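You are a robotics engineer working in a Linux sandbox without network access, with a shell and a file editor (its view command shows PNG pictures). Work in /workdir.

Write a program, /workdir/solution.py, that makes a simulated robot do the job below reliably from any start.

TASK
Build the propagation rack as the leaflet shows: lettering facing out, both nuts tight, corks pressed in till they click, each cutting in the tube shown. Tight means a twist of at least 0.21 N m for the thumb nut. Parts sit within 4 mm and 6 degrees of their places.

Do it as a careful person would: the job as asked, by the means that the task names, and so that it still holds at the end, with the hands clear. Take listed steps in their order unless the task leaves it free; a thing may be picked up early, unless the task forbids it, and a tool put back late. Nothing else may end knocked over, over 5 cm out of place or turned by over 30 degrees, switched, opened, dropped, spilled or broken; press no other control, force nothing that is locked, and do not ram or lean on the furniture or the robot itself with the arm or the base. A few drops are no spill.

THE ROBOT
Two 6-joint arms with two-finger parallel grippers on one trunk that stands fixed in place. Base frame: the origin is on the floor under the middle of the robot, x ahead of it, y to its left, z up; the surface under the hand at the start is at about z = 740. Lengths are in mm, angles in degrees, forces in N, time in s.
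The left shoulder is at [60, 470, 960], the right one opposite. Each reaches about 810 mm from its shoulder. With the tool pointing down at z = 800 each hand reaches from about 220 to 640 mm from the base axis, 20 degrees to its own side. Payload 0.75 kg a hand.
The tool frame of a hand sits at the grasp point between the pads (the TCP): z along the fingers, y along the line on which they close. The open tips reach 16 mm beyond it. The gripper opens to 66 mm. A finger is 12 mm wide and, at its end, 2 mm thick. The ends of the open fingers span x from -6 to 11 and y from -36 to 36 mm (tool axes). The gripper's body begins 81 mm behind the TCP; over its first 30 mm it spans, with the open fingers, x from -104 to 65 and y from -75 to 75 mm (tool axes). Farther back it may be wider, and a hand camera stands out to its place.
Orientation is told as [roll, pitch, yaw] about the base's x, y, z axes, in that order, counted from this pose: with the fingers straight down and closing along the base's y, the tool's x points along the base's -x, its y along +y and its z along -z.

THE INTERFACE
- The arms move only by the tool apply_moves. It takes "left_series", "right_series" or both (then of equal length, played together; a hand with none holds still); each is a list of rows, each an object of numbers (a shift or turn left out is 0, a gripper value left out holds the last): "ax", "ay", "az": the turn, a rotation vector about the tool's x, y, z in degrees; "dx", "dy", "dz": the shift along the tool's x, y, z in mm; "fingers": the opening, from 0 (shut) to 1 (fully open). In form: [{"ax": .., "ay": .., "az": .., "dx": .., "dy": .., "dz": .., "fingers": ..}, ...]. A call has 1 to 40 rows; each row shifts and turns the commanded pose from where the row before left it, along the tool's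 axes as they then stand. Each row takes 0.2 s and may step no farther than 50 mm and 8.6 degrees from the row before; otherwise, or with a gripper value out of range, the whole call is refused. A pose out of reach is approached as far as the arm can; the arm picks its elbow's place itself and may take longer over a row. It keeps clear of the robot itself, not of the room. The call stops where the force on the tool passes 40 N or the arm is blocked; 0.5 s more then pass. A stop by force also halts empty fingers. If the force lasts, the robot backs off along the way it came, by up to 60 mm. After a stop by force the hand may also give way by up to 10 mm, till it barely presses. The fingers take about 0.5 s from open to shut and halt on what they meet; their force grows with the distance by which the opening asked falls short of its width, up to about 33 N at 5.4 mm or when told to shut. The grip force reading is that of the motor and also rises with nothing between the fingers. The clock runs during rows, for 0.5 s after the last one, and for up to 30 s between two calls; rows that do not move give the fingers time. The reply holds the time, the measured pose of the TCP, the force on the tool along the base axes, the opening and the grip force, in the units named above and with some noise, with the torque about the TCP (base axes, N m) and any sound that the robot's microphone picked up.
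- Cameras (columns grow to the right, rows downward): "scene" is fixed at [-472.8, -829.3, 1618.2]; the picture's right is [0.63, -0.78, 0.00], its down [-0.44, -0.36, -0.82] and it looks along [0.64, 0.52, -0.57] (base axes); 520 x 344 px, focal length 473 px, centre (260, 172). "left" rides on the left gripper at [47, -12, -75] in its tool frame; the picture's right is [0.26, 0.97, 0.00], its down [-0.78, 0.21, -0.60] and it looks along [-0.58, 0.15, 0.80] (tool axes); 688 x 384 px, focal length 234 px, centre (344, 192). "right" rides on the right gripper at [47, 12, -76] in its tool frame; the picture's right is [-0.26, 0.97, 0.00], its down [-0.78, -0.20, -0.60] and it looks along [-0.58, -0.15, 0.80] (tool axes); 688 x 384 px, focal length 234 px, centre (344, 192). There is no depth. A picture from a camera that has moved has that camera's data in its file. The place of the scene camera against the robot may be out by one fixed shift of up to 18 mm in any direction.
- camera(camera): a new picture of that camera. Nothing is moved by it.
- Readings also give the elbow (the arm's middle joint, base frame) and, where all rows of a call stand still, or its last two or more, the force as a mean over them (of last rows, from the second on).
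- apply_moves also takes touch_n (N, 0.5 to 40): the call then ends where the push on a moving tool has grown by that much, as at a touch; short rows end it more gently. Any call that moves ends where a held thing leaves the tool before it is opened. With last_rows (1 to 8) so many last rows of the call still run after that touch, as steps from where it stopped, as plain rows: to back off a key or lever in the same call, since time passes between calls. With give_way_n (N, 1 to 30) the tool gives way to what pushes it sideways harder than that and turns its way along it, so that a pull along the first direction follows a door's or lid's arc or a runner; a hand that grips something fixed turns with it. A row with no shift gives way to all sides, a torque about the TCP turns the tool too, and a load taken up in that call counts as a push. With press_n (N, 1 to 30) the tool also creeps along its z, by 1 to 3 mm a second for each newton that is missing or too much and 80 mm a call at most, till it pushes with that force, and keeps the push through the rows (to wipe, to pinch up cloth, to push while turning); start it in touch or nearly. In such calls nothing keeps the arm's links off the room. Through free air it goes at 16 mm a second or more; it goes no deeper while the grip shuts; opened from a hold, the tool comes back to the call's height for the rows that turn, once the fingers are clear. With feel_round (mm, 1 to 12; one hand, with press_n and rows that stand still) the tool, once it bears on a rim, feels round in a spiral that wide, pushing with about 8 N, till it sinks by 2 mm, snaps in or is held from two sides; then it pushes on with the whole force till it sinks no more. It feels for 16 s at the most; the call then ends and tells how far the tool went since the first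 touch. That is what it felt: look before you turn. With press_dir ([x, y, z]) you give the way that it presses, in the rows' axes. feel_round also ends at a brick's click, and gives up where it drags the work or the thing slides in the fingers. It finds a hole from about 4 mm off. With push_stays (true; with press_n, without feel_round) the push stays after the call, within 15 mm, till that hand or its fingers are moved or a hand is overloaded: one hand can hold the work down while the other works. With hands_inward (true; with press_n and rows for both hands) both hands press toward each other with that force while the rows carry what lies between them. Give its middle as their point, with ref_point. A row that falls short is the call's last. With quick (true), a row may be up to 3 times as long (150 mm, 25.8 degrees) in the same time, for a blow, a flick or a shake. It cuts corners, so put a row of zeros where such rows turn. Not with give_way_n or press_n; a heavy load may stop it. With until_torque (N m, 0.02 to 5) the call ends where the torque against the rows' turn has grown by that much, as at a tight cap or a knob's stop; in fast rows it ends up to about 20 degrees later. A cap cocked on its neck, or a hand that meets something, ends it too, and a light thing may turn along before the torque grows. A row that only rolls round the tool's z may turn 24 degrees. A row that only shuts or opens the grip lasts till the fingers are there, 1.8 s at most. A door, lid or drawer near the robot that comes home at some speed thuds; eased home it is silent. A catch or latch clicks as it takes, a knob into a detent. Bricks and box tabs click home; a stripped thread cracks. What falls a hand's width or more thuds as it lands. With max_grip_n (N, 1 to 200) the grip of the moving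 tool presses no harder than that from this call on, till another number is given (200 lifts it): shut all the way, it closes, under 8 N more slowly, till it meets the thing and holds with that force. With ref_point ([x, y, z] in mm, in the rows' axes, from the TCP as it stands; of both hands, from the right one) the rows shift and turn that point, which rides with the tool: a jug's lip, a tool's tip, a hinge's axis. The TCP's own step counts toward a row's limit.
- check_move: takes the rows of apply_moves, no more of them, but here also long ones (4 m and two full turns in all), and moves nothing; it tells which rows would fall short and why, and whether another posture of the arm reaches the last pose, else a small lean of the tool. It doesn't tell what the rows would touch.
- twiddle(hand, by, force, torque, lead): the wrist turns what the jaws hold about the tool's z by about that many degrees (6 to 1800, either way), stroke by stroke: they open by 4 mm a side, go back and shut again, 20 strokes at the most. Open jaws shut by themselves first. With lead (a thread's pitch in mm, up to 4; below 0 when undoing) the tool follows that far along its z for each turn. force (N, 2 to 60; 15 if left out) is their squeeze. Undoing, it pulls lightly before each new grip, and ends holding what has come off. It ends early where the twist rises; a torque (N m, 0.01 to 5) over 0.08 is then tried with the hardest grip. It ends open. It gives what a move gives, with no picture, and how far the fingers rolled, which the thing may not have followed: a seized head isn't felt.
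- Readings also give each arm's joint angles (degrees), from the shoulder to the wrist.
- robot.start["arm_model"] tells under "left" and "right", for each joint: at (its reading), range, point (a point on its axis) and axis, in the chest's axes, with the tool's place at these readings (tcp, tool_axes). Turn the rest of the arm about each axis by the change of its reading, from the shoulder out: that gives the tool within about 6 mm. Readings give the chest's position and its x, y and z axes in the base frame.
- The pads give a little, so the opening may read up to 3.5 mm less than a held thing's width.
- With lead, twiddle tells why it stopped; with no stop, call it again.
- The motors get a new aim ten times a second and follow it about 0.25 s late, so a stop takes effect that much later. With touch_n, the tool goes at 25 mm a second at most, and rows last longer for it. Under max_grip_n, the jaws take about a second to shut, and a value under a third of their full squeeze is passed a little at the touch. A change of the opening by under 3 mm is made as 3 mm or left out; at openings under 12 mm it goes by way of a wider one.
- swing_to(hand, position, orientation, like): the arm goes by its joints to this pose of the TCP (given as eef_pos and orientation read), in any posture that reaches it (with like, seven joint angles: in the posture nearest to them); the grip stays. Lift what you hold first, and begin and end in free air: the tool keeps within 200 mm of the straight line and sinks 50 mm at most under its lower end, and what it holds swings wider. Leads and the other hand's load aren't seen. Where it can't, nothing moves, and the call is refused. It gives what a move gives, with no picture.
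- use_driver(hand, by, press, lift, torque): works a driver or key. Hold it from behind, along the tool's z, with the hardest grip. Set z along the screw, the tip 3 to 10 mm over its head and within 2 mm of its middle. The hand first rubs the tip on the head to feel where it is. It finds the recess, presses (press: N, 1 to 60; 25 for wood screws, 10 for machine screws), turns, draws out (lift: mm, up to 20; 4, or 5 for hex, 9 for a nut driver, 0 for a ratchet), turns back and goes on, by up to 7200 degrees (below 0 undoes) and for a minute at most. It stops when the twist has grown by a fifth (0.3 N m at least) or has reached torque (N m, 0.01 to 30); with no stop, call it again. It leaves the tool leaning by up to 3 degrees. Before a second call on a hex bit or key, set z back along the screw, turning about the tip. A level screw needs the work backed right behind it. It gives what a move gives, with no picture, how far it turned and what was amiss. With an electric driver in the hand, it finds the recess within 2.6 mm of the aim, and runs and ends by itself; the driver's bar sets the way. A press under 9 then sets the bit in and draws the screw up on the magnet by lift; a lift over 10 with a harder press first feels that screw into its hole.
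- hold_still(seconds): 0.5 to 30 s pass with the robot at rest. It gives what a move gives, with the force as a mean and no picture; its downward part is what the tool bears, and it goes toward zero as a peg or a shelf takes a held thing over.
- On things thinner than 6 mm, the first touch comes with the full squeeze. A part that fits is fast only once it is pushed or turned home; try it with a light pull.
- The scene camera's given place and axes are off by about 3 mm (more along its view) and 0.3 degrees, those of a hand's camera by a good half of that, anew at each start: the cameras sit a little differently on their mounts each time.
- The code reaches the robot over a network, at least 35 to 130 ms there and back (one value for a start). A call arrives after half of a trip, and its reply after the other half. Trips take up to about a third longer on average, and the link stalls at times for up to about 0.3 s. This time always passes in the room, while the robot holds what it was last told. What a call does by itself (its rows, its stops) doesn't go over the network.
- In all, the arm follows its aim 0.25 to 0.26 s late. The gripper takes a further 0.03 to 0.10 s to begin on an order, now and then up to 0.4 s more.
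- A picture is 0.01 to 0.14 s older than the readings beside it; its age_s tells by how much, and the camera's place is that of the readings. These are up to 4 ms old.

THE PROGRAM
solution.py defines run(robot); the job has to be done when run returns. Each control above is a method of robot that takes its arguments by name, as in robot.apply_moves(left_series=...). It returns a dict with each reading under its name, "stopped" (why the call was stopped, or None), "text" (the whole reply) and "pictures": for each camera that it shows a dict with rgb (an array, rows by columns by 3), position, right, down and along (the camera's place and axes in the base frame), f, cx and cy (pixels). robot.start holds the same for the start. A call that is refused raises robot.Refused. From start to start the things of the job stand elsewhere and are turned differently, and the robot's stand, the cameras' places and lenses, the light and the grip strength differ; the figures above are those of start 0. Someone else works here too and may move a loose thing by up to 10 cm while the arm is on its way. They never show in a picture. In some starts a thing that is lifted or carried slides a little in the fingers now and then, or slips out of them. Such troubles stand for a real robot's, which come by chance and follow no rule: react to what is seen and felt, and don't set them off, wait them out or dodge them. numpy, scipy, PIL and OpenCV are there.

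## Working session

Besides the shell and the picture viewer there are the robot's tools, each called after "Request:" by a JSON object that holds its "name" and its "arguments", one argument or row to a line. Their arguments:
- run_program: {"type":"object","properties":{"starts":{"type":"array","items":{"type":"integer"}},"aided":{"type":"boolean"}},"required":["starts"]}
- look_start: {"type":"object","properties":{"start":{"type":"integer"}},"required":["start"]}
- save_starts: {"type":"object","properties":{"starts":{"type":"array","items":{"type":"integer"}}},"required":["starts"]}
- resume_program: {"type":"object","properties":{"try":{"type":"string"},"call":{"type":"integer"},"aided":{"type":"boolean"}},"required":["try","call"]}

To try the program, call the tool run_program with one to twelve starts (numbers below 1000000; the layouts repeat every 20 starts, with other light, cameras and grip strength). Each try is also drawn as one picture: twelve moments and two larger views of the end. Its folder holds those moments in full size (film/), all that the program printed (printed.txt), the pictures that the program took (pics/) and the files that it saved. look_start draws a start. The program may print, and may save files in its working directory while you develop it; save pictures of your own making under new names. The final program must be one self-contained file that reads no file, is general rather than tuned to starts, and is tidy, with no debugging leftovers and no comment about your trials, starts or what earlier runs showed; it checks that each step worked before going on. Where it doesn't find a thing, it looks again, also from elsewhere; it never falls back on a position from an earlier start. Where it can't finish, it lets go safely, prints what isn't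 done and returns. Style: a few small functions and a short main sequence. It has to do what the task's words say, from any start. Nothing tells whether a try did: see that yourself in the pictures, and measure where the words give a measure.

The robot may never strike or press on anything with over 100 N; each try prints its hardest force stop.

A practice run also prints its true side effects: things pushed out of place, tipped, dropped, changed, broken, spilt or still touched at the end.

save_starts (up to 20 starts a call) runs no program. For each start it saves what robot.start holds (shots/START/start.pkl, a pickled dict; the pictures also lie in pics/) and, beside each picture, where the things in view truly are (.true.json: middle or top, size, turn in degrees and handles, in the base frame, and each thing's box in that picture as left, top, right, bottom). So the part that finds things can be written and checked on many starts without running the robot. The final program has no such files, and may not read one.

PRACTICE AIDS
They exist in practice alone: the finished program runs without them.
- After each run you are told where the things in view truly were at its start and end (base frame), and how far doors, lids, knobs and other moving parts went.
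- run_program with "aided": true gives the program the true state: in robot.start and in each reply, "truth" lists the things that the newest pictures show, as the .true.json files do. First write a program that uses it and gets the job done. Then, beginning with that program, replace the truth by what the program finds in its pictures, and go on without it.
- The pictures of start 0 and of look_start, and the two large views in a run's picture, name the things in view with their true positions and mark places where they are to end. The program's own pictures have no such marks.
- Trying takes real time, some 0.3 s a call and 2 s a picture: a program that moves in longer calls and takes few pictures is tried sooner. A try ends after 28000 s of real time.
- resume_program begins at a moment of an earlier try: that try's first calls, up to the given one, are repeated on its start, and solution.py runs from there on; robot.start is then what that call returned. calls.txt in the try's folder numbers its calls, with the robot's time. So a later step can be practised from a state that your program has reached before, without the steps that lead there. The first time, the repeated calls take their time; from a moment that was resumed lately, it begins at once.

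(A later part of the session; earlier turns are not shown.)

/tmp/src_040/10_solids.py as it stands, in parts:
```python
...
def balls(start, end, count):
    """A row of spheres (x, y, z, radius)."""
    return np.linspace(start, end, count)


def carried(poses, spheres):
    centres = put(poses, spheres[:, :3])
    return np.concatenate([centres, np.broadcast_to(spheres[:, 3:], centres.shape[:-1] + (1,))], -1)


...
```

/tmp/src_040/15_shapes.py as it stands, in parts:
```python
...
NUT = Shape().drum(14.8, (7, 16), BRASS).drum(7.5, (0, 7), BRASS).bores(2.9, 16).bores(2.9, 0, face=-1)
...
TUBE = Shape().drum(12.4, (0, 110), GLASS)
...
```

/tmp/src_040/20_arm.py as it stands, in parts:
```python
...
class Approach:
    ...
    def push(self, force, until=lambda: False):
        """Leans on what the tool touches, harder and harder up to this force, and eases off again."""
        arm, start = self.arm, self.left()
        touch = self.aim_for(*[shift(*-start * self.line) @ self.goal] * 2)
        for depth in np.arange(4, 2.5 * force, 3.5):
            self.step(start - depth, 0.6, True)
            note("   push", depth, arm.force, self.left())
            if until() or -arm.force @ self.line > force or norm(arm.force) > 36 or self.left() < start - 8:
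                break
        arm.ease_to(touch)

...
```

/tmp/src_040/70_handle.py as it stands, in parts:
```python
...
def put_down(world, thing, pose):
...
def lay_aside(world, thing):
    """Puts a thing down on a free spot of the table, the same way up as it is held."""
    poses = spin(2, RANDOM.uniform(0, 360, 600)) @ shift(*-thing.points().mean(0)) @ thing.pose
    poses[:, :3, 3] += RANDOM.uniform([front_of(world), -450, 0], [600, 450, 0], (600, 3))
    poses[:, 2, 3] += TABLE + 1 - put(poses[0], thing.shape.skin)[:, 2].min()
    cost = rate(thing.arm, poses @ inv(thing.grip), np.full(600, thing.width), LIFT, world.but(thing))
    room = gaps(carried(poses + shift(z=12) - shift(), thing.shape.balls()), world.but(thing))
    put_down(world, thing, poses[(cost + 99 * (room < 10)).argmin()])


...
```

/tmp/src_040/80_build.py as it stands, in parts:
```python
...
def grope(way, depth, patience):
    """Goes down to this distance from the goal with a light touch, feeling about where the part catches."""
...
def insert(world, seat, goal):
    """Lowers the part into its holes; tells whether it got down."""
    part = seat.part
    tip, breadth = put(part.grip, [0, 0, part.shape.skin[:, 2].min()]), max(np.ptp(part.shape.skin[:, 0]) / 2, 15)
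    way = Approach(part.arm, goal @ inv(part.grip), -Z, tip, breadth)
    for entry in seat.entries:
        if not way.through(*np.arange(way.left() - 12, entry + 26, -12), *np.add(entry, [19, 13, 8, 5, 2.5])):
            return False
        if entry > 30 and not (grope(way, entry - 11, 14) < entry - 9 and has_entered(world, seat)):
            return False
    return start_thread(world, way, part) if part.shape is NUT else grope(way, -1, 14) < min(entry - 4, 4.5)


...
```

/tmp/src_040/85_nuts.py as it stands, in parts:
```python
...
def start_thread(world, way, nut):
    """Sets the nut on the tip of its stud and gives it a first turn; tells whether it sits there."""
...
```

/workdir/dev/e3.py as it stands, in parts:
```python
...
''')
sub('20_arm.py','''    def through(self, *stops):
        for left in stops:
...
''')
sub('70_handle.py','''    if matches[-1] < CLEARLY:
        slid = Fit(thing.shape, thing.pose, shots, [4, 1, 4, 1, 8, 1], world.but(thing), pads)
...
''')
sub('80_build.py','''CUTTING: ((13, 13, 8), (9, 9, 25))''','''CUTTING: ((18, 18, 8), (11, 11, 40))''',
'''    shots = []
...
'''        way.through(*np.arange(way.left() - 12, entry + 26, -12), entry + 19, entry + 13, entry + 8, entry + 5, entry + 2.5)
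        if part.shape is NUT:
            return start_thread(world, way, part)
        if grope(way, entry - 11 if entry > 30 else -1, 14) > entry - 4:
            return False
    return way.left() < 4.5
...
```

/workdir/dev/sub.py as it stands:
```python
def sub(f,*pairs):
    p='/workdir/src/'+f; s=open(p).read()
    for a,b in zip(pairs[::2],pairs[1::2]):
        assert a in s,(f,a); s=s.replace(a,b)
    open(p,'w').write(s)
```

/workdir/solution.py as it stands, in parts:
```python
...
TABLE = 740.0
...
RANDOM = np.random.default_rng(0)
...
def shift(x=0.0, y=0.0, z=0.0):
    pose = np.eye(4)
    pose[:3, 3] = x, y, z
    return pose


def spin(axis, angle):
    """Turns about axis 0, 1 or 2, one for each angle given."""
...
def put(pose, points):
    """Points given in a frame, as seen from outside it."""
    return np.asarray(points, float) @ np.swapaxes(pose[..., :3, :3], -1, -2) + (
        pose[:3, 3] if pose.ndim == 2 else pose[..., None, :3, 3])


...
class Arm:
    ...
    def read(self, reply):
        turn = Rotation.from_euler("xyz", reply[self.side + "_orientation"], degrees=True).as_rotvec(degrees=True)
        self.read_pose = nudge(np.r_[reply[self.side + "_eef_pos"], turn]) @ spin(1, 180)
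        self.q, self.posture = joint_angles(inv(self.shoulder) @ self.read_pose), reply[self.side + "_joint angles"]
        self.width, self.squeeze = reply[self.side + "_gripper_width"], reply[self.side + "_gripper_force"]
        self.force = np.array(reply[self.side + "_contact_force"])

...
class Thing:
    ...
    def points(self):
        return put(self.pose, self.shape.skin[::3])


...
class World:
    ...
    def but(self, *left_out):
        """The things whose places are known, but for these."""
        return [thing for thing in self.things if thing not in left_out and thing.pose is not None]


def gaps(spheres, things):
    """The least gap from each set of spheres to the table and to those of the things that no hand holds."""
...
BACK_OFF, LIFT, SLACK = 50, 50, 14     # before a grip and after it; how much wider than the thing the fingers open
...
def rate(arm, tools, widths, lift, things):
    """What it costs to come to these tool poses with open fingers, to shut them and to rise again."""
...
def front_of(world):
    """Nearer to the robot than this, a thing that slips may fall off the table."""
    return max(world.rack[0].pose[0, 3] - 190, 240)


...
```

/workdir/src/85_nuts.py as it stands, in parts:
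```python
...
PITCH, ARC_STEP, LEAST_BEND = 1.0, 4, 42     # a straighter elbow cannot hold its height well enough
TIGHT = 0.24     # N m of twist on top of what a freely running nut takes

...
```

```bash
cd /workdir; cat src/45_world.py src/55_survey.py src/56_all.py
```

```text
# ---------------------------------------------------------------- moving clear of things

class World:
    """The arms and all that is known of the things on the table."""

    def __init__(self, robot):
        self.robot = robot
        self.arms = left, right = Arm(robot, "left"), Arm(robot, "right")
        left.other, right.other = right, left
        self.things, self.rack = [Thing("platform", PLATFORM, shift())], []     # the rack: the base and all that is on it

    def add(self, name, shape, pose=None):
        self.things.append(Thing(name, shape, pose))
        return self.things[-1]

    def of(self, shape):
        return [thing for thing in self.things if thing.shape is shape]

    def clicks(self):
        return sum(arm.clicks for arm in self.arms)

    def but(self, *left_out):
        """The things whose places are known, but for these."""
        return [thing for thing in self.things if thing not in left_out and thing.pose is not None]


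def gaps(spheres, things):
    """The least gap from each set of spheres to the table and to those of the things that no hand holds."""
    centres, radii = spheres[..., :3].reshape(-1, 3), spheres[..., 3].ravel()
    gap = np.minimum(centres[:, 2] - TABLE - radii, 30)
    for thing in things:
        if not thing.arm:
            skin, local = thing.shape.skin, put(inv(thing.pose), centres)
            near = np.maximum(skin.min(0) - local, local - skin.max(0)).max(1) - radii < gap
            gap[near] = np.minimum(gap[near], distances(thing.shape.solids, local[near]).min(1) - radii[near])
    return gap.reshape(spheres.shape[:-1]).min(-1)


def room_for(arm, q, things):
    """How much room the arm and its load have in these postures; the other arm is given a wider berth."""
    body = arm.body(q)
    return np.minimum(gaps(body, things), ball_gaps(body, arm.other.body(arm.other.q)))


def strain(q):
    """Grows where an arm is stretched out or near a joint's end; infinite where it cannot go."""
    near = np.minimum(q - JOINT_LOW, JOINT_HIGH - q) / [10, 8, 14, 15, 14, 15]
    return np.nan_to_num(np.exp(-near).sum(-1) + np.abs(q[..., 3]) / 300, nan=np.inf)


def route(arm, goal, things):
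    """Postures that lead to the goal with room to spare; none if there is no way."""
    ends, carries_tube = np.array([arm.q, goal]), bool(arm.held) and arm.held.shape is TUBE
    tools, end_room = arm.tool(ends), room_for(arm, ends, things)

    def clear(a, b):
        path = np.linspace(a, b, int(abs(b - a) @ [.7, .7, .5, .25, .25, .15]) + 3)
        poses = arm.tool(path)
        if carries_tube and tilt(poses @ arm.held.grip).max() > 25:
            return False
        away = cdist(poses[:, :3, 3], tools[:, :3, 3])
        return (room_for(arm, path, things) > np.minimum((end_room - 1 + growth * away).min(1), margin)).all()

    def legs(a, b):
        """The postures that lead from a to b, if they are clear; a tube is set upright again and again."""
        stops = list(np.linspace(a, b, 2 + carries_tube * int(abs(b - a).max() / 55 + 0.55)))
        for i in range(1, len(stops) - 1):
            top = arm.tool(stops[i]) @ arm.held.grip @ shift(z=100)
            stops[i] = arm.solve(frame(top[:3, 3], Z, top[:3, 0]) @ shift(z=-100) @ inv(arm.held.grip))
        return stops if np.isfinite(stops).all() and all(map(clear, stops, stops[1:])) else []

    def near(end):
        ways = RANDOM.normal([-20, 0, 100], [50, 50, 70], (30, 3)) * RANDOM.uniform(0.3, 1.3, (30, 1))
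        vias = arm.solve(np.array([shift(*way) @ tools[end] @ shift(z=-RANDOM.uniform(0, 60)) for way in ways]))
        return [ends[end]] + [via for via in vias[np.isfinite(vias[:, 0])][:14] if clear(ends[end], via)]

    for margin, growth in ((24, .2), (14, .08), (6, 0), (6, 0)) if end_room[1] > 0 else ():
        if way := legs(*ends):
            return way[1:]
        paths = [np.array([ends[0], a, b, goal]) for a, b in itertools.product(near(0), near(1))]
        for path in sorted(paths, key=lambda path: norm(np.diff(path, axis=0), axis=1).sum())[:90]:
            if way := legs(path[1], path[2]):
                return [q for before, q in zip([ends[0], *way], [*way, goal]) if (q != before).any()]
    return []


def go(world, arm, tool, may_ask=True):
    """Moves an arm round all things; it may ask the other arm to make room."""
    goal = arm.reach(tool)
    if abs(goal - arm.q).max() > 1.5:
        way = route(arm, goal, world.but())
        if not way and not arm.other.held and may_ask:
            park(world, arm.other, False)
            way = route(arm, goal, world.but())
        if not way:
            raise Trouble("the %s arm finds no clear way" % arm.side)
        arm.travel(*way, pace=0.6 if arm.held else 0.9)


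def park(world, arm, may_ask=True):
    go(world, arm, pointing((280, np.sign(arm.shoulder[1, 3]) * 430, 1070)), may_ask)


def view(world, arm, points, eyes=(), avoid=None, distance=185, flattest=100):
    """Takes a picture of these points, if it can, from another direction than from these eyes."""
    if arm.width < OPENING - 2:
        arm.open_to(OPENING)
    middle, count = points.mean(0), 4000
    tools = (shift(*middle) @ spin(2, RANDOM.uniform(0, 360, count)) @ spin(1, 180 - RANDOM.uniform(0, flattest, count))
             @ spin(2, RANDOM.uniform(0, 360, count)))
    far = RANDOM.choice([.9, 1, 1.1, 1.2, 1.35, 1.5, 1.8, 2.3], count) * distance
    tools[:, :3, 3] -= np.einsum("nij,nj->ni", tools[:, :3, :3], arm.mount[:3, 3] + np.outer(far, [-.33, 0, .94]))
    q, places = arm.solve(tools), (tools @ arm.mount)[:, :3, 3]
    cost = strain(q) + norm(np.nan_to_num(q - arm.q), axis=1) / 300 + far / distance
    for eye in eyes:
        cost += 2.5 * np.maximum(unit(places - middle) @ unit(eye - middle) - 0.3, 0) ** 2
    blockers = placed(hand_solids(arm.other.width), arm.other.tool()) + [
        solid for thing in world.but() if not thing.arm and thing.shape is not TUBE
        and distances(thing.shape.solids, put(inv(thing.pose), points)).min() > 1 for solid in placed(thing.shape.solids, thing.pose)]
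    best = np.argsort(cost)[:min(250, np.isfinite(cost).sum())]
    if len(best):
        room = room_for(arm, q[best], world.but() + [Thing("far side", FAR_SIDE, shift())])
        best = best[(room > 24) & (avoid is None or ball_gaps(arm.body(q[best]), avoid) > 15)]
    for i in sorted(best[:40], key=lambda i: cost[i] + 4 * hidden(blockers, places[i], points).mean())[:4]:
        way = route(arm, q[i], world.but())
        if way:
            arm.travel(*way, pace=0.9)
            return [Shot(arm)]
    return []


# ---------------------------------------------------------------- the first look round

ROUND_TRIP = [(300, 330, 985, 0, 0, 0), (400, 400, 985, -90, 10, 0), (420, 330, 1000, 0, 22, -15), (400, 220, 985, -80, 15, 10),
              (500, 280, 1020, -160, 5, 0), (440, 100, 1020, -170, 0, -15), (380, 60, 1000, -80, 25, 0),
              (330, -20, 985, -30, 12, 15), (420, 80, 1000, -10, 25, 0), (310, 130, 985, 0, 8, -12), (380, 60, 985, 75, 12, 0),
              (400, 200, 985, 70, 8, 15)]     # x, y, z, yaw, lean and roll of the left hand; the right one mirrors them


def look_round(world):
    """Takes pictures from all round the table, with one arm after the other."""
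    shots = []
    for arm in world.arms:
        arm.settle(arm.q)
    for arm, side in zip(world.arms, (1, -1)):
        park(world, arm.other)
        for x, y, z, yaw, lean, roll in ROUND_TRIP:
            arm.travel(arm.solve(pointing((x, side * y, z), side * yaw, lean, side * roll), 4))
            shots.append(Shot(arm))
        balance_white(arm, shots)
    park(world, world.arms[1])
    return shots


def leaflet_pose(features):
    """The leaflet leans back by 30 degrees and holds most of the features above the table."""
    features = features[(features[:, 2] > TABLE + 30) & (norm(features[:, :2], axis=1) < 1000)]
    poses = spin(2, np.arange(-135, -45, 0.5)) @ spin(0, 60)
    depths = np.sort(features @ poses[:, :3, 2].T, 0).T
    counts = np.array([np.searchsorted(row, row + 5) - np.arange(len(row)) for row in depths])
    best, first = np.unravel_index(counts.argmax(), counts.shape)
    local = put(inv(poses[best]), features)
    local = local[abs(local[:, 2] - depths[best, first] - 2.5) < 3]
    local = local[abs(local[:, 0] - np.median(local[:, 0])) < 300]
    pose = poses[best] @ shift(np.percentile(local[:, 0], [0.5, 99.5]).mean(), 0, np.median(local[:, 2]))
    return pose @ shift(y=(TABLE - pose[2, 3]) / pose[2, 1])


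def level(world, shots):
    """The calibration leaves the height and the slope of the table open; the things that lie flat tell them."""
    flat = [thing for thing in world.but() if thing.shape in LIES_FLAT]
    feet = np.vstack([put(thing.pose, ring(25, LIES_FLAT[thing.shape][0] - LIES_FLAT[thing.shape][1], 4)) for thing in flat])
    middle = feet.mean(0)
    up = np.linalg.svd(feet - middle)[2][2]
    change = shift(*middle[:2], TABLE) @ inv(frame(middle, up * np.sign(up[2])))
    for arm in world.arms:
        arm.errors[0] = step_between(arm.shoulder, change @ arm.shoulder @ nudge(arm.errors[0]))
    for thing in world.but(world.things[0]):
        thing.pose = change @ thing.pose
    for shot in shots:
        shot.locate()


# ---------------------------------------------------------------- finding everything

HOLDERS = {PARTS_TRAY: {PLATE: [shift(0, -80, 9)], UPRIGHT: [shift(x, 80, 24.5) for x in (-50, 50)],
                        STOPPER: [shift(x, -30, 19) for x in (-81, -27, 27, 81)]},
           PLANT_TRAY: {TUBE: [shift(x, -60, 9) for x in SLOTS], CUTTING: [shift(x, 18, 7.3) @ spin(0, -3) for x in SLOTS]}}
LEAVES = {"green cutting": GREEN, "pink cutting": PINK, "white cutting": WHITE, "purple cutting": PURPLE}    # from left to right


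def missing(world, shape=None):
    return [thing for thing in world.things if thing.pose is None and shape in (None, thing.shape)]


def look_in_holders(world, shots):
    for tray in world.but():
        for shape, offsets in HOLDERS.get(tray.shape, {}).items():
            for pose in tray.pose @ np.array(offsets):
                if missing(world, shape) and not overlaps(world, shape, pose):
                    thing = missing(world, shape)[0]
                    fit = best_fit(world, thing, [pose], shots)
                    if fit.margin > CLEARLY / 5:
                        thing.pose, thing.margin = fit.pose, fit.margin + CLEARLY


def tell_leaves_apart(world):
    """Deals the places of the loose cuttings out among them by the colours of their leaves."""
    cuttings = [thing for thing in world.but(*world.rack) if thing.shape is CUTTING and not thing.arm]
    suits = [[other.colours[cutting.name] for other in cuttings] for cutting in cuttings]
    note("leaves", np.array(suits))
    dealt = [(cuttings[i].pose, cuttings[i].colours, cuttings[i].margin) for i in linear_sum_assignment(suits, True)[1]]
    for cutting, found in zip(cuttings, dealt):
        cutting.pose, cutting.colours, cutting.margin = found


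def read_plate(plate, shots):
    """Turns the plate's pose so that the lettering is in the upper half of its -y face, by the best view of a face."""
    band = corners(np.linspace(-30, 30, 40), [-2.5], (27, 29, 31))
    views = [(unit(put(pose, band[0]) - shot.eye) @ pose[:3, 1] / norm(put(pose, band[0]) - shot.eye), shot, pose)
             for pose in plate.pose @ spin(2, np.array([0, 180])) for shot in shots
             if shot.inside(shot.pixels(put(pose, band)), 30).all() and not hidden(shot.blockers, shot.eye, put(pose, band)).any()]
    size, shot, pose = max(views, key=lambda view: view[0], default=(0, None, None))
    if size < 0.0007:
        return
    upper, middle, lower = [shot.colours(put(pose, band - [0, 0, down])).mean() / shot.white for down in (0, 10.5, 16)]
    note("lettering", size, np.array([upper, middle, lower]))
    if upper > 0.33:
        plate.pose = pose
    elif min(middle, lower) > 0.3:
        plate.pose = pose @ shift(z=42) @ spin(1, 180)
    else:
        plate.pose = pose @ spin(2, 180)


def find_missing(world, shots, area=TABLE_AREA, top=70):
    """Looks in these pictures for all things whose places are not known; gives those that it found."""
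    sought = missing(world)
    for shape in (RAIL, BASE, PARTS_TRAY, PLANT_TRAY, None, UPRIGHT, NUT, STOPPER, CUTTING, PLATE, TUBE):
        if shape is None:
            look_in_holders(world, shots)
        elif missing(world, shape):
            search(world, missing(world, shape), shots, area, top)
    return identify(world, [thing for thing in sought if thing.pose is not None], shots)


def identify(world, found, shots):
    """Reads the lettering and the leaves' colours of the things just found; the base takes the rack along."""
    for thing in found:
        if thing.shape is BASE:
            for part in world.rack[1:]:
                part.pose = thing.pose @ inv(thing.last) @ part.pose
            thing.last = thing.pose
        if thing.shape is PLATE:
            read_plate(thing, shots)
        if thing.shape is CUTTING:
            thing.colours = {name: votes(shots, tone, put(thing.pose, LEAF)[None]).mean() for name, tone in LEAVES.items()}
    if any(thing.shape is CUTTING and thing not in world.rack for thing in found) and not missing(world, CUTTING):
        tell_leaves_apart(world)
    return found


def look_at(world, place, count, distance):
    """Pictures of a place from above and from several sides, by the arms that hold nothing."""
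    shots = []
    for arm in sorted(world.arms, key=lambda arm: norm(arm.shoulder[:2, 3] - place[:2])):
        if not arm.held and len(shots) < count:
            if not arm.other.held:
                park(world, arm.other)
            for _ in range(count - len(shots)):
                shots += view(world, arm, place + ring(30, 0), [shot.eye for shot in shots], None, distance, 50)
    return shots


def look_closer(world, thing):
    """Finds a thing anew from near where it was last seen; its place is unknown if it does not show clearly."""
    place, thing.last = thing.points().mean(0), thing.pose
    shots = look_at(world, place, 4, 215)
    thing.pose = None
    fit = best_fit(world, thing, variants(world, thing, thing.last, shots) if thing.shape is CUTTING else [thing.last], shots)
    if fit.margin < CLEARLY * 0.8 and shots:
        reach = 130 + np.ptp(thing.shape.skin, axis=0).max() / 2
        for found in find_missing(world, shots, place[:2] + [[-reach], [reach]], 130):
            if found.margin < CLEARLY / 3:
                found.pose = None
    if thing.pose is None and fit.margin > 0 and not overlaps(world, thing.shape, fit.pose):
        thing.pose, thing.margin = fit.pose, fit.margin
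        identify(world, [thing], shots)
    snap("closer_" + thing.name, shots, world.but(), place, 110)


def find_all(world, found):
    """Makes sure of the things just found from afar, and looks all over the table for those still missing."""
    for rounds_left in (2, 1, 0):
        doubtful = [thing.pose for thing in found if thing.margin < CLEARLY * 0.6 or thing.shape is CUTTING and tilt(thing.pose) > 20]
        for pose in doubtful:
            look_closer(world, next(thing for thing in world.things if thing.pose is pose))
        if not missing(world):
            return
        if rounds_left:
            found = find_missing(world, [shot for y, x in itertools.product(range(450, -601, -210), (280, 520))
                                         for shot in look_at(world, np.array([x, y, TABLE]), 2, 290)], top=110)
    raise Hopeless("the %s is nowhere to be seen" % missing(world)[0].name)
```

```bash
cd /workdir; cat src/50_find.py; cat dev/build.py
```

```text
# ---------------------------------------------------------------- finding the things

TABLE_AREA = np.array([[150.0, -760.0], [790.0, 640.0]])
LIES_FLAT = {BASE: (0, 26.5), RAIL: (12, 12), PARTS_TRAY: (8.7, 8.7), PLANT_TRAY: (8.3, 8.3)}  # top face: z, height
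ENOUGH = {BASE: .36, RAIL: .42, PARTS_TRAY: .23, PLANT_TRAY: .23, PLATE: .35, UPRIGHT: .38, NUT: .38, STOPPER: .38,
          TUBE: .25, CUTTING: .36}    # the least match of a thing that is where it is expected
CLEARLY = 0.25     # so much more leaves no doubt


def votes(shots, tone, points):
    """For each point of a grid, the share of the pictures that show this tone there."""
    flat = np.ascontiguousarray(points, np.float32).reshape(-1, points.shape[-2], 3)
    tally = np.zeros(flat.shape[:2] + (2,), np.float32)
    for shot in shots:
        lens = np.array([[shot.f, 0, shot.centre[0] + .5], [0, shot.f, shot.centre[1] + .5], [0, 0, 1]])
        u, v, depth = cv2.split(cv2.transform(flat, lens @ inv(shot.pose)[:3]))
        depth = np.maximum(depth, 1)
        tally += cv2.remap(shot.layers(tone), u / depth, v / depth, cv2.INTER_LINEAR) * np.minimum(250 / depth, 1)[..., None] ** 2
    return (tally[..., 0] / (tally[..., 1] + 50)).reshape(points.shape[:-1])


def probes(shape):
    """Points of a shape that should show its tone, and points around it that should not."""
    if shape is BASE:
        rims = shape.edges[~shape.edges[:, 3].any(1)][::2]
        inward = unit(np.cross(Z, rims[:, 1]))
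        return rims[:, 0] + 3 * inward, rims[:, 0] - 7 * inward
    points = RANDOM.uniform(shape.skin.min(0) - 11, shape.skin.max(0) + 11, (9000, 3))
    if shape in LIES_FLAT:
        points[:, 2] = LIES_FLAT[shape][0] - 2
    depth = distances(shape.solids[:1 if shape is CUTTING else 2], points).min(1)
    return points[(depth < -1) & (depth > -12)][:70], points[(depth > 5) & (depth < 11)][:80]


def guess(shape, volume, origin):
    """The pose that best puts the shape where the votes are."""
    core, shell = probes(shape)
    flat, centre = shape in LIES_FLAT, core.mean(0)
    smooth = ndimage.gaussian_filter(volume, 0.6)

    def scores(poses):
        cells = ((put(poses, np.vstack([core, shell])) - origin) / 3).round().astype(int)
        found = smooth[tuple(np.moveaxis(cells.clip(0, np.array(smooth.shape) - 1), -1, 0))] * (flat | (cells[..., 2] >= 0))
        return found[..., :len(core)].mean(-1) - found[..., len(core):].mean(-1)

    def shaken(poses, reach, angle):
        turns = RANDOM.normal(0, angle, poses.shape[:-2] + (3,)) * [not flat, not flat, 1]
        change = np.tile(np.eye(4), poses.shape[:-2] + (1, 1))
        change[..., :3, :3] = Rotation.from_rotvec(turns.reshape(-1, 3), degrees=True).as_matrix().reshape(turns.shape + (3,))
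        change[..., :3, 3] = RANDOM.normal(0, reach, turns.shape) * [1, 1, not flat]
        return poses @ shift(*centre) @ change @ shift(*-centre)

    count, patches = 12000, ndimage.label(volume >= 0.45 * volume.max())[0]
    chance = 1 / (np.bincount(patches.ravel())[patches[patches > 0]] + np.ptp(core, axis=0).max() * 8)
    spots = RANDOM.choice(np.argwhere(patches) * 3 + origin, count, p=chance / chance.sum())
    poses = spin(2, RANDOM.uniform(0, 360, count))
    if not flat:
        lean = np.where(RANDOM.random(count) < 0.8, RANDOM.normal(90, 15, count), RANDOM.uniform(0, 180, count))
        poses = poses @ spin(0, lean) @ spin(2, RANDOM.uniform(0, 360, count))
    poses[:, :3, 3] = spots - np.einsum("nij,nj->ni", poses[:, :3, :3], RANDOM.choice(core, count))
    poses = poses[np.argsort(-np.concatenate([scores(some) for some in np.split(poses, 12)]))[:50]]
    for reach in (8, 6, 4, 3, 2, 1.5, 1, 1, .6):
        tries = shaken(np.repeat(poses[:, None], 30, 1), reach, np.degrees(reach / np.ptp(core, axis=0).max() * 1.5))
        tries[:, 0] = poses
        poses = tries[np.arange(len(poses)), scores(tries).argmax(1)]
    if flat:
        poses[:, 2, 3] = TABLE + LIES_FLAT[shape][1] - LIES_FLAT[shape][0]
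    return poses[scores(poses).argmax()]


def squared(pose, shape):
    """The pose, tipped about the shape's middle till its most upright axis is plumb."""
    up, middle = pose[2, :3], shape.skin.mean(0)
    axis = np.eye(3)[abs(up).argmax()] * np.sign(up[abs(up).argmax()])
    turn = unit(np.cross(axis, up)) * np.degrees(np.arccos(min(axis @ up, 1)))
    return pose @ nudge(np.r_[middle, turn]) @ shift(*-middle)


def height_over_ground(world, shape, poses):
    return gaps(carried(poses, shape.balls()), [thing for thing in world.but() if thing.shape in LIES_FLAT])


def dropped(world, shape, pose):
    """The pose, raised or lowered a little till the shape rests on what is under it."""
    poses = np.array([shift(z=z) @ pose for z in range(-12, 13)])
    free = height_over_ground(world, shape, poses) > -0.5
    return poses[free.argmax()] if free.any() else pose


def leafy(poses, shots):
    """How well the pictures show the ends of the stem, the leaf and its stalk, for each pose of a cutting."""
    leaf = np.max([votes(shots, tone, put(poses, LEAF)).mean(1) for tone in (GREEN, PINK, PURPLE)], 0)
    ends = votes(shots, STEM, put(poses, np.outer([5, 9, 160, 164, -2, -6, 171, 175], Z))) @ np.repeat([1, -1], 4) / 4
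    sunk = TABLE - put(poses, CUTTING.skin)[..., 2].min(1)
    return votes(shots, STEM, put(poses, STALK)).mean(1) + leaf + ends - ramp(sunk, 4, 20)


def variants(world, thing, pose, shots):
    """The poses that look much like this one from afar."""
    def flipped(z):
        return pose @ shift(z=z) @ spin(0, 180) @ shift(z=-z)

    shape = thing.shape
    if shape in (PARTS_TRAY, PLANT_TRAY):
        return list(pose @ spin(2, np.arange(0, 360, 90)))
    if shape is BASE:
        return [pose @ shift(x, 12) @ spin(2, angle) @ shift(y=-12) for x in (0, -60, 60) for angle in (0, 180)]
    if shape in (NUT, STOPPER):
        middle = shape.skin.mean(0)
        axes = [Z, -Z, Z + pose[:3, 2] * np.sign(pose[2, 2])] + list(ring(1, 0.45)) + list(ring(1, 0))
        return [dropped(world, shape, frame(put(pose, middle), axis) @ shift(*-middle)) for axis in axes]
    if shape is CUTTING:
        pose = best_fit(world, thing, [pose], shots).pose
        poses = np.vstack([way @ shift(z=z) @ spin(2, np.arange(0, 360, 6)) for way in (pose, flipped(85)) for z in range(-60, 61, 3)])
        return [poses[leafy(poses, shots).argmax()]]
    if shape is UPRIGHT:
        return [way @ shift(z=z) for way in (pose, flipped(24), squared(pose, shape), squared(flipped(24), shape)) for z in (0, -6, 6)]
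    return [pose, squared(pose, shape)]


def clear_views(shots, points, count):
    """The pictures that show the most of these points from nearest."""
    def worth(shot):
        pixels = shot.pixels(points)
        inside = shot.inside(pixels)
        cells = pixels[inside].astype(int) // 8
        return ((1 - shot.covered[cells[:, 1], cells[:, 0]]) / norm(points[inside] - shot.eye, axis=1)).sum()
    return sorted(shots, key=worth, reverse=True)[:count]


def play_of(shape, pose, loose):
    """The pivot and the spread for a shape that lies or stands near this pose."""
    plumb = shape in (NUT, STOPPER) and abs(pose[2, 2]) > 0.999
    lean = 0.3 if plumb else np.degrees(3.7 / np.ptp(shape.skin, axis=0).max()) * loose
    spread = ([2.5 * loose, 2.5 * loose, 1.5, .3, .3, 1.2 * loose] if shape in LIES_FLAT
              else [2 * loose] * 3 + [lean, lean, 3 * loose * (shape in (PLATE, UPRIGHT, CUTTING))])
    return pose @ shift(z=shape.skin[:, 2].mean()), spread


def best_fit(world, thing, poses, shots):
    """Fits the thing from each of these poses, till one leaves no doubt, and refines the best."""
    def fitted(pose, loose):
        pivot, spread = play_of(thing.shape, pose, loose)
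        fit = Fit(thing.shape, pose, clear_views(shots, put(pose, thing.shape.skin[::3]), 7), spread, world.but(thing), pivot)
        if thing.shape in (NUT, STOPPER):       # one that is taken the wrong way up fits best where it is sunk into the ground
            fit.match -= 0.25 * ramp(height_over_ground(world, thing.shape, fit.pose), -2, -4)
        return fit

    fits = []
    for pose in poses:
        fits.append(fitted(pose, 1.3))
        if thing.shape in (NUT, STOPPER) and fits[-1].match > 0.7:
            break
    best = fitted(max(fits, key=lambda fit: fit.match + 0.08 * (tilt(fit.pose) < 2)).pose, 0.6)
    sunk = TABLE - put(best.pose, thing.shape.skin[:100])[:, 2].min()
    best.pose = shift(z=max(sunk, 0) * (thing.shape not in LIES_FLAT)) @ best.pose
    rests = gaps(carried(best.pose, thing.shape.balls()), world.but(thing, *world.of(LEAFLET))) < 9
    best.margin = best.match * ramp(best.seen, 10, 60) * rests - ENOUGH[thing.shape]
    note("fit", thing.name, put(best.pose, thing.shape.skin.mean(0)), tilt(best.pose), best.match, best.seen, np.array([f.match for f in fits]))
    return best


def search(world, things, shots, area, top):
    """Looks for these things, all of one shape, in an area of the table and up to some height above it."""
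    shape = things[0].shape
    heights = [TABLE + LIES_FLAT[shape][1]] if shape in LIES_FLAT else np.arange(TABLE + 1, TABLE + top, 3)
    axes = [np.float32(axis) for axis in (*[np.arange(*ends, 3) for ends in area.T], heights)]
    grid = np.stack(np.meshgrid(*axes, indexing="ij"), -1)
    tone = SHADE if shape is BASE else shape.tones[0]
    volume = np.stack([votes(shots, tone, layer) for layer in np.moveaxis(grid, 2, 0)], -1)

    def rub_out(other, pose):
        margin = 8 if other in (LEAFLET, RAIL) else 3 if shape.tones[0] in other.tones else -1
        ends = put(pose, other.skin)[:, :2]
        strong = (volume > 0.1) & ((grid[:, :, :1, :2] > ends.min(0) - 15) & (grid[:, :, :1, :2] < ends.max(0) + 15)).all(-1)
        clear = distances(placed(other.solids, pose), grid[strong]).min(1) > margin
        if other is shape and shape not in LIES_FLAT:
            clear &= cdist(grid[strong][:, :2], put(pose, shape.skin)[::2, :2]).min(1) > 9
        volume[strong] *= clear

    for other in world.but():
        if not other.arm:
            rub_out(other.shape, other.pose)
    fits = []
    while len(fits) < len(things) + 3 and sum(fit.margin > CLEARLY for fit in fits) < len(things) and volume.max() > 0.2:
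        pose = guess(shape, volume, grid[0, 0, 0])
        fit = best_fit(world, things[0], variants(world, things[0], pose, shots), shots)
        if shape not in LIES_FLAT:
            rub_out(shape, fit.pose if fit.margin > 0 else pose)
        fits.append(fit)
    for fit in sorted(fits, key=lambda fit: -fit.margin):
        free = [thing for thing in things if thing.pose is None]
        if free and fit.margin > 0 and not overlaps(world, shape, fit.pose):
            free[0].pose, free[0].margin = fit.pose, fit.margin


def overlaps(world, shape, pose):
    """Whether another thing of this shape is known to be there."""
    middle = put(pose, shape.skin[::3]).mean(0)
    return any(other.shape is shape and norm(other.points().mean(0) - middle) < 20 for other in world.but())
"""build.py [dev-script...|-]: joins src/*.py into solution.py. With arguments: recorder + scripts appended. Without: note()/snap() lines stripped."""
import glob,sys,os,re
os.chdir('/workdir')
text=''.join(open(f).read().rstrip()+'\n\n\n' for f in sorted(glob.glob('src/*.py'))).rstrip()+'\n'
open('dev/sol.py','w').write(text+'\ndef note(*a): pass\ndef snap(*a): pass\n')
if len(sys.argv)>1:
    text+='\n\n'+open('dev/rec.py').read()
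    for f in sys.argv[1:]:
        if f!='-': text+='\n'+open(f).read()
    text+='\nrun=recorded(run)\n'
else:
    text=re.sub(r'(?m)^\s*(note|snap)\(.*\n','',text)
open('solution.py','w').write(text)
print(text.count('\n'),'lines')
```

```bash
cd /workdir/dev; cat > /tmp/e1.py <<'E'
from sub import sub
sub('85_nuts.py', "TIGHT = 0.24 ", "TIGHT = 0.27 ")
sub('20_arm.py', "np.arange(4, 2.5 * force, 3.5)", "np.arange(4, 4 * force, 3.5)")
sub('80_build.py', """    return start_thread(world, way, part) if part.shape is NUT else grope(way, -1, 14) < min(entry - 4, 4.5)
""", """    if part.shape is NUT:
        return start_thread(world, way, part)
    return grope(way, -1, 14) < (10 if part.shape is TUBE else min(entry - 4, 4.5))     # a tube slides home by itself
""")
sub('70_handle.py', '''    """Puts a thing down on a free spot of the table, the same way up as it is held."""
    poses = spin(2, RANDOM.uniform(0, 360, 600)) @ shift(*-thing.points().mean(0)) @ thing.pose
    poses[:, :3, 3] += RANDOM.uniform([front_of(world), -450, 0], [600, 450, 0], (600, 3))
    poses[:, 2, 3] += TABLE + 1 - put(poses[0], thing.shape.skin)[:, 2].min()
    cost = rate(thing.arm, poses @ inv(thing.grip), np.full(600, thing.width), LIFT, world.but(thing))
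    room = gaps(carried(poses + shift(z=12) - shift(), thing.shape.balls()), world.but(thing))
    put_down(world, thing, poses[(cost + 99 * (room < 10)).argmin()])
''', '''    """Puts a thing down on a free spot of the table, the same way up as it is held or else with the fingers down."""
    count, tips = 800, put(inv(thing.grip), [0, 0, 19])
    turned = np.arange(count) % 2
    poses = spin(2, RANDOM.uniform(0, 360, count)) @ np.array([thing.pose, spin(1, 180) @ thing.grip])[turned]
    poses[:, :3, 3] = RANDOM.uniform([front_of(world) + 40, -450, 0], [600, 450, 0], (count, 3))
    poses[:, 2, 3] = TABLE + 1 - put(poses, np.vstack([thing.shape.skin, tips]))[..., 2].min(1)
    cost = rate(thing.arm, poses @ inv(thing.grip), np.full(count, thing.width), LIFT, world.but(thing))
    room = gaps(carried(shift(z=12) @ poses, thing.shape.balls()), world.but(thing))
    put_down(world, thing, poses[(cost + 50 * turned + 99 * (room < 10)).argmin()])
''')
E
PYTHONPATH=.:$PYTHONPATH python3 /tmp/e1.py; cd ..; python3 dev/build.py; python3 -m pyflakes solution.py 2>&1 | head; awk 'length>130' solution.py | wc -l; awk 'length>120' solution.py | wc -l; awk '{if(length>m)m=length}END{print m}' solution.py; cat dev/t_plan.py; cat src/10_solids.py src/15_shapes.py src/30_calib.py | grep -n '#\|"""' | cut -c1-170
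```

```text
2031 lines
python3.13: No module named pyflakes
10
48
145
from t_find import *
sol.note=lambda *a:LOG.append(a)
def setup(s):
    arms,shots,truth=calibrated(s); W=world_of(arms); W.add('leaflet',LEAFLET)
    for t,(n,p) in zip(W.things,pickle.load(open(survey(s)+'/found.pkl','rb'))): t.pose=p
    for a,sg in zip(arms,(1,-1)): a.errors*=0; a.q=a.solve(pointing((280,sg*430,1070))); a.width=66
    W.rack=W.of(BASE); return W
if __name__=='__main__':
  for s in map(int,sys.argv[1:]):
    W=setup(s); out=[]; t0=time.process_time()
    todo=steps_of_leaflet(W)
    while todo:
        seat=next_seat(W,todo); todo.index(seat) and out.append('(skip)'); todo.remove(seat)
        LOG=[]; p=seat.part; goal=seat.goal(); p.pose=shift(z=max(0,TABLE-put(p.pose,p.shape.skin[:100])[:,2].min()))@p.pose
        try:
            first,stop,second=plan(W,p,goal,seat.entries[0]+ABOVE); _,_,c,o=LOG[-1][:4]
            if second is not None: (o>4.5 or p.shape not in(NUT,UPRIGHT) or tilt(p.pose)>20) and out.append('%s:%s%s%s%.0f'%(p.name[:5]+'2'*(len(LOG)>1),first.arm.side[0],'_' if put(stop,p.shape.skin)[:,2].min()<745 else '^',second.arm.side[0],o))
            elif c>6: out.append('%s:%s%.0f'%(p.name[:5],first.arm.side[0],c))
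        except Trouble as e: out.append(p.name.upper()+'!')
        p.pose=goal; W.rack.append(p)
        if p.shape is NUT:
            try: a,t=best_arc(W,W.arms,p); lean=tilt(t[0]@spin(0,180)); (lean>1 or len(t)<60) and out.append('arc:%s%d/%.0f'%(a.side[0],len(t)*4,lean))
            except Trouble: out.append('ARC!')
    print(s,round(time.process_time()-t0),*out,flush=True)
1:# ---------------------------------------------------------------- solids
13:    """A convex solid as its face planes (outward normal, offset)."""
23:    """From each point to each solid; too small near corners, negative inside."""
29:    """Which points lie behind or in one of the solids, grown by so much."""
44:    """A row of spheres (x, y, z, radius)."""
54:    """The least gap from each set of spheres to the other spheres."""
59:# One finger, with y counted from its pad; then the rest of the hand; both in tool axes.
92:# ---------------------------------------------------------------- models of the things
95:    """A rigid model: convex solids, and points along its edges to be looked for in pictures."""
99:        self.edges = np.zeros((0, 4, 3))    # point, step to the next one, normals of its faces (one at a hole)
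129:        """The two sides of something round, which shift with the viewpoint."""
142:        """A solid without edges to look for."""
163:        """The edges that face the eye: points, steps, the way out (0 if there is none), tones."""
183:# The base's origin is in its top face, with x along it and y toward its back; the trays stand alike.
198:STALK = np.linspace((0, 9, 143.3), (0, 28, 157.3), 6)     # of the leaf, which stands off toward y
204:LEAFLET = Shape().lump(corners((-225, 225), (0, 330), (-4, 1)))     # x along its foot, z out of its face
206:FAR_SIDE = Shape().lump(corners((660, 1100), (-900, 900), (600, 840)))     # of the table, where other things may lie
207:# ---------------------------------------------------------------- pictures and calibration
213:# How well a colour suits each material, from its redness, yellowness and lightness (all logarithms).
231:    """A picture from a hand's camera, with the state of both arms when it was taken."""
255:        """Two maps in bytes: where this tone is seen, and where anything is."""
278:        """Directions in the camera's own axes."""
282:        """The mask of all that no hand covers."""
287:    """Most bright things in the room are grey; their colour is this camera's cast."""
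294:    """One robust Gauss-Newton step for values that are known to be about 0 +- spread."""
306:    """Features that two pictures share: the numbers of both pictures and the ray in each."""
322:    """Finds the errors of both arms that make the rays to each shared feature meet; gives those features' places."""
```

```bash
cd /workdir; cat > dev/t_unused.py <<'E'
import ast,collections,re
src=open('/workdir/solution.py').read(); t=ast.parse(src)
loads=collections.Counter(n.id for n in ast.walk(t) if isinstance(n,ast.Name) and isinstance(n.ctx,ast.Load))
attrs=collections.Counter(n.attr for n in ast.walk(t) if isinstance(n,ast.Attribute) and isinstance(n.ctx,ast.Load))
for n in t.body:
    if isinstance(n,(ast.FunctionDef,ast.ClassDef)) and not loads[n.name]: print('unused',n.name)
    if isinstance(n,ast.Assign):
        for m in ast.walk(n):
            if isinstance(m,ast.Name) and isinstance(m.ctx,ast.Store) and not loads[m.id]: print('unused const',m.id)
    if isinstance(n,(ast.Import,ast.ImportFrom)):
        for a in n.names:
            if not loads[a.asname or a.name]: print('unused import',a.name)
for c in ast.walk(t):
    if isinstance(c,ast.ClassDef):
        for n in c.body:
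            if isinstance(n,ast.FunctionDef) and not n.name.startswith('__') and not attrs[n.name]: print('unused method',c.name,n.name)
    if isinstance(c,ast.Attribute) and isinstance(c.ctx,ast.Store) and not attrs[c.attr]: print('unused attr',c.attr)
    if isinstance(c,ast.FunctionDef):
        l={n.id for n in ast.walk(c) if isinstance(n,ast.Name) and isinstance(n.ctx,ast.Load)}
        s={n.id for n in ast.walk(c) if isinstance(n,ast.Name) and isinstance(n.ctx,ast.Store)}|{a.arg for a in c.args.args}
        if s-l-{'_','self'}: print('unused local',c.name,s-l-{'_','self'})
        if c.end_lineno-c.lineno>32: print('long',c.name,c.end_lineno-c.lineno)
print(re.findall(r'\b(?:note|snap|traceback|keep|truth)\b.{0,30}',src))
E
python3 dev/t_unused.py; for f in src/*.py; do awk -v f=$f 'length>120 && $0 !~ /^ *(note|snap)\(/ {print f":"NR": "$0}' $f; done
```

```text
unused const Y
unused run
long edge_clues 40
long route 33
long guess 33
['snap", "click"))', 'keep = meet & (abs(misses(values))', 'keep], rays[keep]']
src/15_shapes.py:23:         self.skin = np.vstack([self.skin, corners(*[np.linspace(*r, int((r[1] - r[0]) / 12) + 2) for r in (xs, ys, zs)])])
src/15_shapes.py:44:         self.skin = np.vstack([self.skin] + [ring(radius, z, 8) for z in np.linspace(*zs, int((zs[1] - zs[0]) / 8) + 2)])
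src/15_shapes.py:95: RAIL = Shape().block((-164.8, 164.8), (-21.9, 21.9), (0.9, 11.9), WALNUT).bores(13.6, 12, SOCKETS).bores(3.85, 12, STUDS)
src/15_shapes.py:97: UPRIGHT = (Shape().block((-7.9, 7.9), (-21.7, 21.7), (0, 60), WALNUT).block((-7.8, 7.8), (-13.7, 13.7), (-15, 0), WALNUT)
src/20_arm.py:145:                 path = start + np.outer((share + (1 - np.cos(np.pi * share)) / 2) / 2, goal + lead(goal, goal - before) - start)
src/20_arm.py:158:         path = self.solve(np.array([self.tool() @ nudge(step * share) for share in np.linspace(0, 1, count + 1)[1:]]), 7)
src/20_arm.py:161:             self.move(self.rows_along([q + lead(q, (q - before) * count) for before, q in zip([self.q, *path], path)]) + [{}])
src/30_calib.py:21:     PURPLE: lambda r, y, l: ramp(r - .5 * y, .05, .14) * ramp(r, 0, .06) * ramp(y, .3, .15) * ramp(l + 2 * y, -.3, -.55)}
src/40_fit.py:100:                                 4 if stage else int(np.clip(2.5 * wide * shot.f / norm(moved[:3, 3] - shot.eye), 4, 28)))
src/40_fit.py:111:                 change = change + np.linalg.solve(normal + np.diag(spread ** -2), slopes.T @ (trust * miss) - (step + change) / spread ** 2)
src/40_fit.py:145:     clues = [edge_clues(thing.shape, thing.pose_in(shot), shift(), shot, in_sight(world.but(thing), shot, thing.shape), 3)
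src/40_fit.py:147:     found = sum((strength * (abs(offsets) < 1.2)).max(1) @ weight for _, offsets, strength, weight, *_ in filter(None, clues))
src/45_world.py:10:         self.things, self.rack = [Thing("platform", PLATFORM, shift())], []     # the rack: the base and all that is on it
src/45_world.py:119:         and distances(thing.shape.solids, put(inv(thing.pose), points)).min() > 1 for solid in placed(thing.shape.solids, thing.pose)]
src/50_find.py:18:         tally += cv2.remap(shot.layers(tone), u / depth, v / depth, cv2.INTER_LINEAR) * np.minimum(250 / depth, 1)[..., None] ** 2
src/50_find.py:43:         found = smooth[tuple(np.moveaxis(cells.clip(0, np.array(smooth.shape) - 1), -1, 0))] * (flat | (cells[..., 2] >= 0))
src/50_find.py:49:         change[..., :3, :3] = Rotation.from_rotvec(turns.reshape(-1, 3), degrees=True).as_matrix().reshape(turns.shape + (3,))
src/50_find.py:114:         poses = np.vstack([way @ shift(z=z) @ spin(2, np.arange(0, 360, 6)) for way in (pose, flipped(85)) for z in range(-60, 61, 3)])
src/50_find.py:117:         return [way @ shift(z=z) for way in (pose, flipped(24), squared(pose, shape), squared(flipped(24), shape)) for z in (0, -6, 6)]
src/50_find.py:144:         fit = Fit(thing.shape, pose, clear_views(shots, put(pose, thing.shape.skin[::3]), 7), spread, world.but(thing), pivot)
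src/50_find.py:145:         if thing.shape in (NUT, STOPPER):       # one that is taken the wrong way up fits best where it is sunk into the ground
src/50_find.py:175:         strong = (volume > 0.1) & ((grid[:, :, :1, :2] > ends.min(0) - 15) & (grid[:, :, :1, :2] < ends.max(0) + 15)).all(-1)
src/50_find.py:185:     while len(fits) < len(things) + 3 and sum(fit.margin > CLEARLY for fit in fits) < len(things) and volume.max() > 0.2:
src/55_survey.py:3: ROUND_TRIP = [(300, 330, 985, 0, 0, 0), (400, 400, 985, -90, 10, 0), (420, 330, 1000, 0, 22, -15), (400, 220, 985, -80, 15, 10),
src/55_survey.py:5:               (330, -20, 985, -30, 12, 15), (420, 80, 1000, -10, 25, 0), (310, 130, 985, 0, 8, -12), (380, 60, 985, 75, 12, 0),
src/55_survey.py:41:     feet = np.vstack([put(thing.pose, ring(25, LIES_FLAT[thing.shape][0] - LIES_FLAT[thing.shape][1], 4)) for thing in flat])
src/56_all.py:5:            PLANT_TRAY: {TUBE: [shift(x, -60, 9) for x in SLOTS], CUTTING: [shift(x, 18, 7.3) @ spin(0, -3) for x in SLOTS]}}
src/56_all.py:6: LEAVES = {"green cutting": GREEN, "pink cutting": PINK, "white cutting": WHITE, "purple cutting": PURPLE}    # from left to right
src/56_all.py:39:              if shot.inside(shot.pixels(put(pose, band)), 30).all() and not hidden(shot.blockers, shot.eye, put(pose, band)).any()]
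src/56_all.py:74:             thing.colours = {name: votes(shots, tone, put(thing.pose, LEAF)[None]).mean() for name, tone in LEAVES.items()}
src/56_all.py:97:     fit = best_fit(world, thing, variants(world, thing, thing.last, shots) if thing.shape is CUTTING else [thing.last], shots)
src/56_all.py:112:         doubtful = [thing.pose for thing in found if thing.margin < CLEARLY * 0.6 or thing.shape is CUTTING and tilt(thing.pose) > 20]
src/60_plan.py:26:     Grips(PLATE, [0], 200).add(shift(0, 0, 32), 5, 0, [7]).add(shift(-27, 0, 31), 5, .5, [7]).add(shift(27, 0, 31), 5, .5, [7])
src/60_plan.py:37:     Grips(TUBE, ROUND, 20).add(shift(z=101), 25, 0, [9], sides=[0]).add(shift(z=55), 25, 1, [5], range(-120, 121, 15), [0], 0),
src/60_plan.py:53:                 cost[some] += np.where(gap > least, weight * (1 / np.maximum(gap, 1) if way else ramp(gap, 1, -1)), np.inf)
src/60_plan.py:84:         poses = poses @ spin(0, np.degrees(np.arccos(RANDOM.uniform(-1, 1, count)))) @ spin(2, RANDOM.uniform(0, 360, count))
src/60_plan.py:130:         costs += [crowding([carried(hold.tool @ back, hand_balls(hold.width + SLACK)) for hold in pair]) for pair in pairs]
src/60_plan.py:134:     picks, poses = RANDOM.choice(np.flatnonzero(np.isfinite(costs)), count), stopovers(thing.shape, in_air, count, front_of(world))
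src/60_plan.py:149:                 hold.arm.body(hold.arm.solve(poses[i] @ hold.tool @ back), hold.width + SLACK, load=False) for hold in pairs[picks[i]]]))):
src/60_plan.py:157:         sides = [[hold for hold in holds if hold and hold.arm is arm] for arm, holds in ((giver, firsts), (taker, seconds))]
src/60_plan.py:184:         other = best_relay(world, thing, firsts, [Hold(arm, *grip) for arm in world.arms if any(hold and hold.arm is arm.other for hold in lasts)
src/80_build.py:33:         shifts, turns = {NUT: ((6, 6, 10), (10, 10, 180)), CUTTING: ((18, 18, 8), (11, 11, 40)), TUBE: ((4, 4, 4), (5, 5, 180)),
src/85_nuts.py:22:         found += [(arm, tools) for arm in arms for tools in arcs(world, arm, nut, head @ spin(1, 180 - lean) @ shift(-1, 0, -11))]
src/85_nuts.py:72:         tools, height = shift(*nut.pose[:3, 3] - expected) @ tools, put(inv(seat.hosts[0].pose), nut.pose[:3, 3])[2] - 72
src/86_corks.py:12:     costs = [rate(arm, tools, np.full(len(tips), TIPS_APART - SLACK), ABOVE, world.but(cork)) + tilt(tips @ spin(0, 180)) / 15
src/90_main.py:26:     uprights, nuts, tubes, corks = [sorted(world.of(shape), key=lambda part: -part.pose[1, 3]) for shape in (UPRIGHT, NUT, TUBE, STOPPER)]
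src/90_main.py:33:             + [Seat(cutting, base, [cork], (0, 0, -106), [118, 7]) for cutting, cork in zip(world.of(CUTTING)[::way], corks)])
src/90_main.py:116:         print("Stopped, as %s. Not done: %s." % (trouble, ", ".join(seat.part.name for seat in to_do) if to_do else "all steps"))
```

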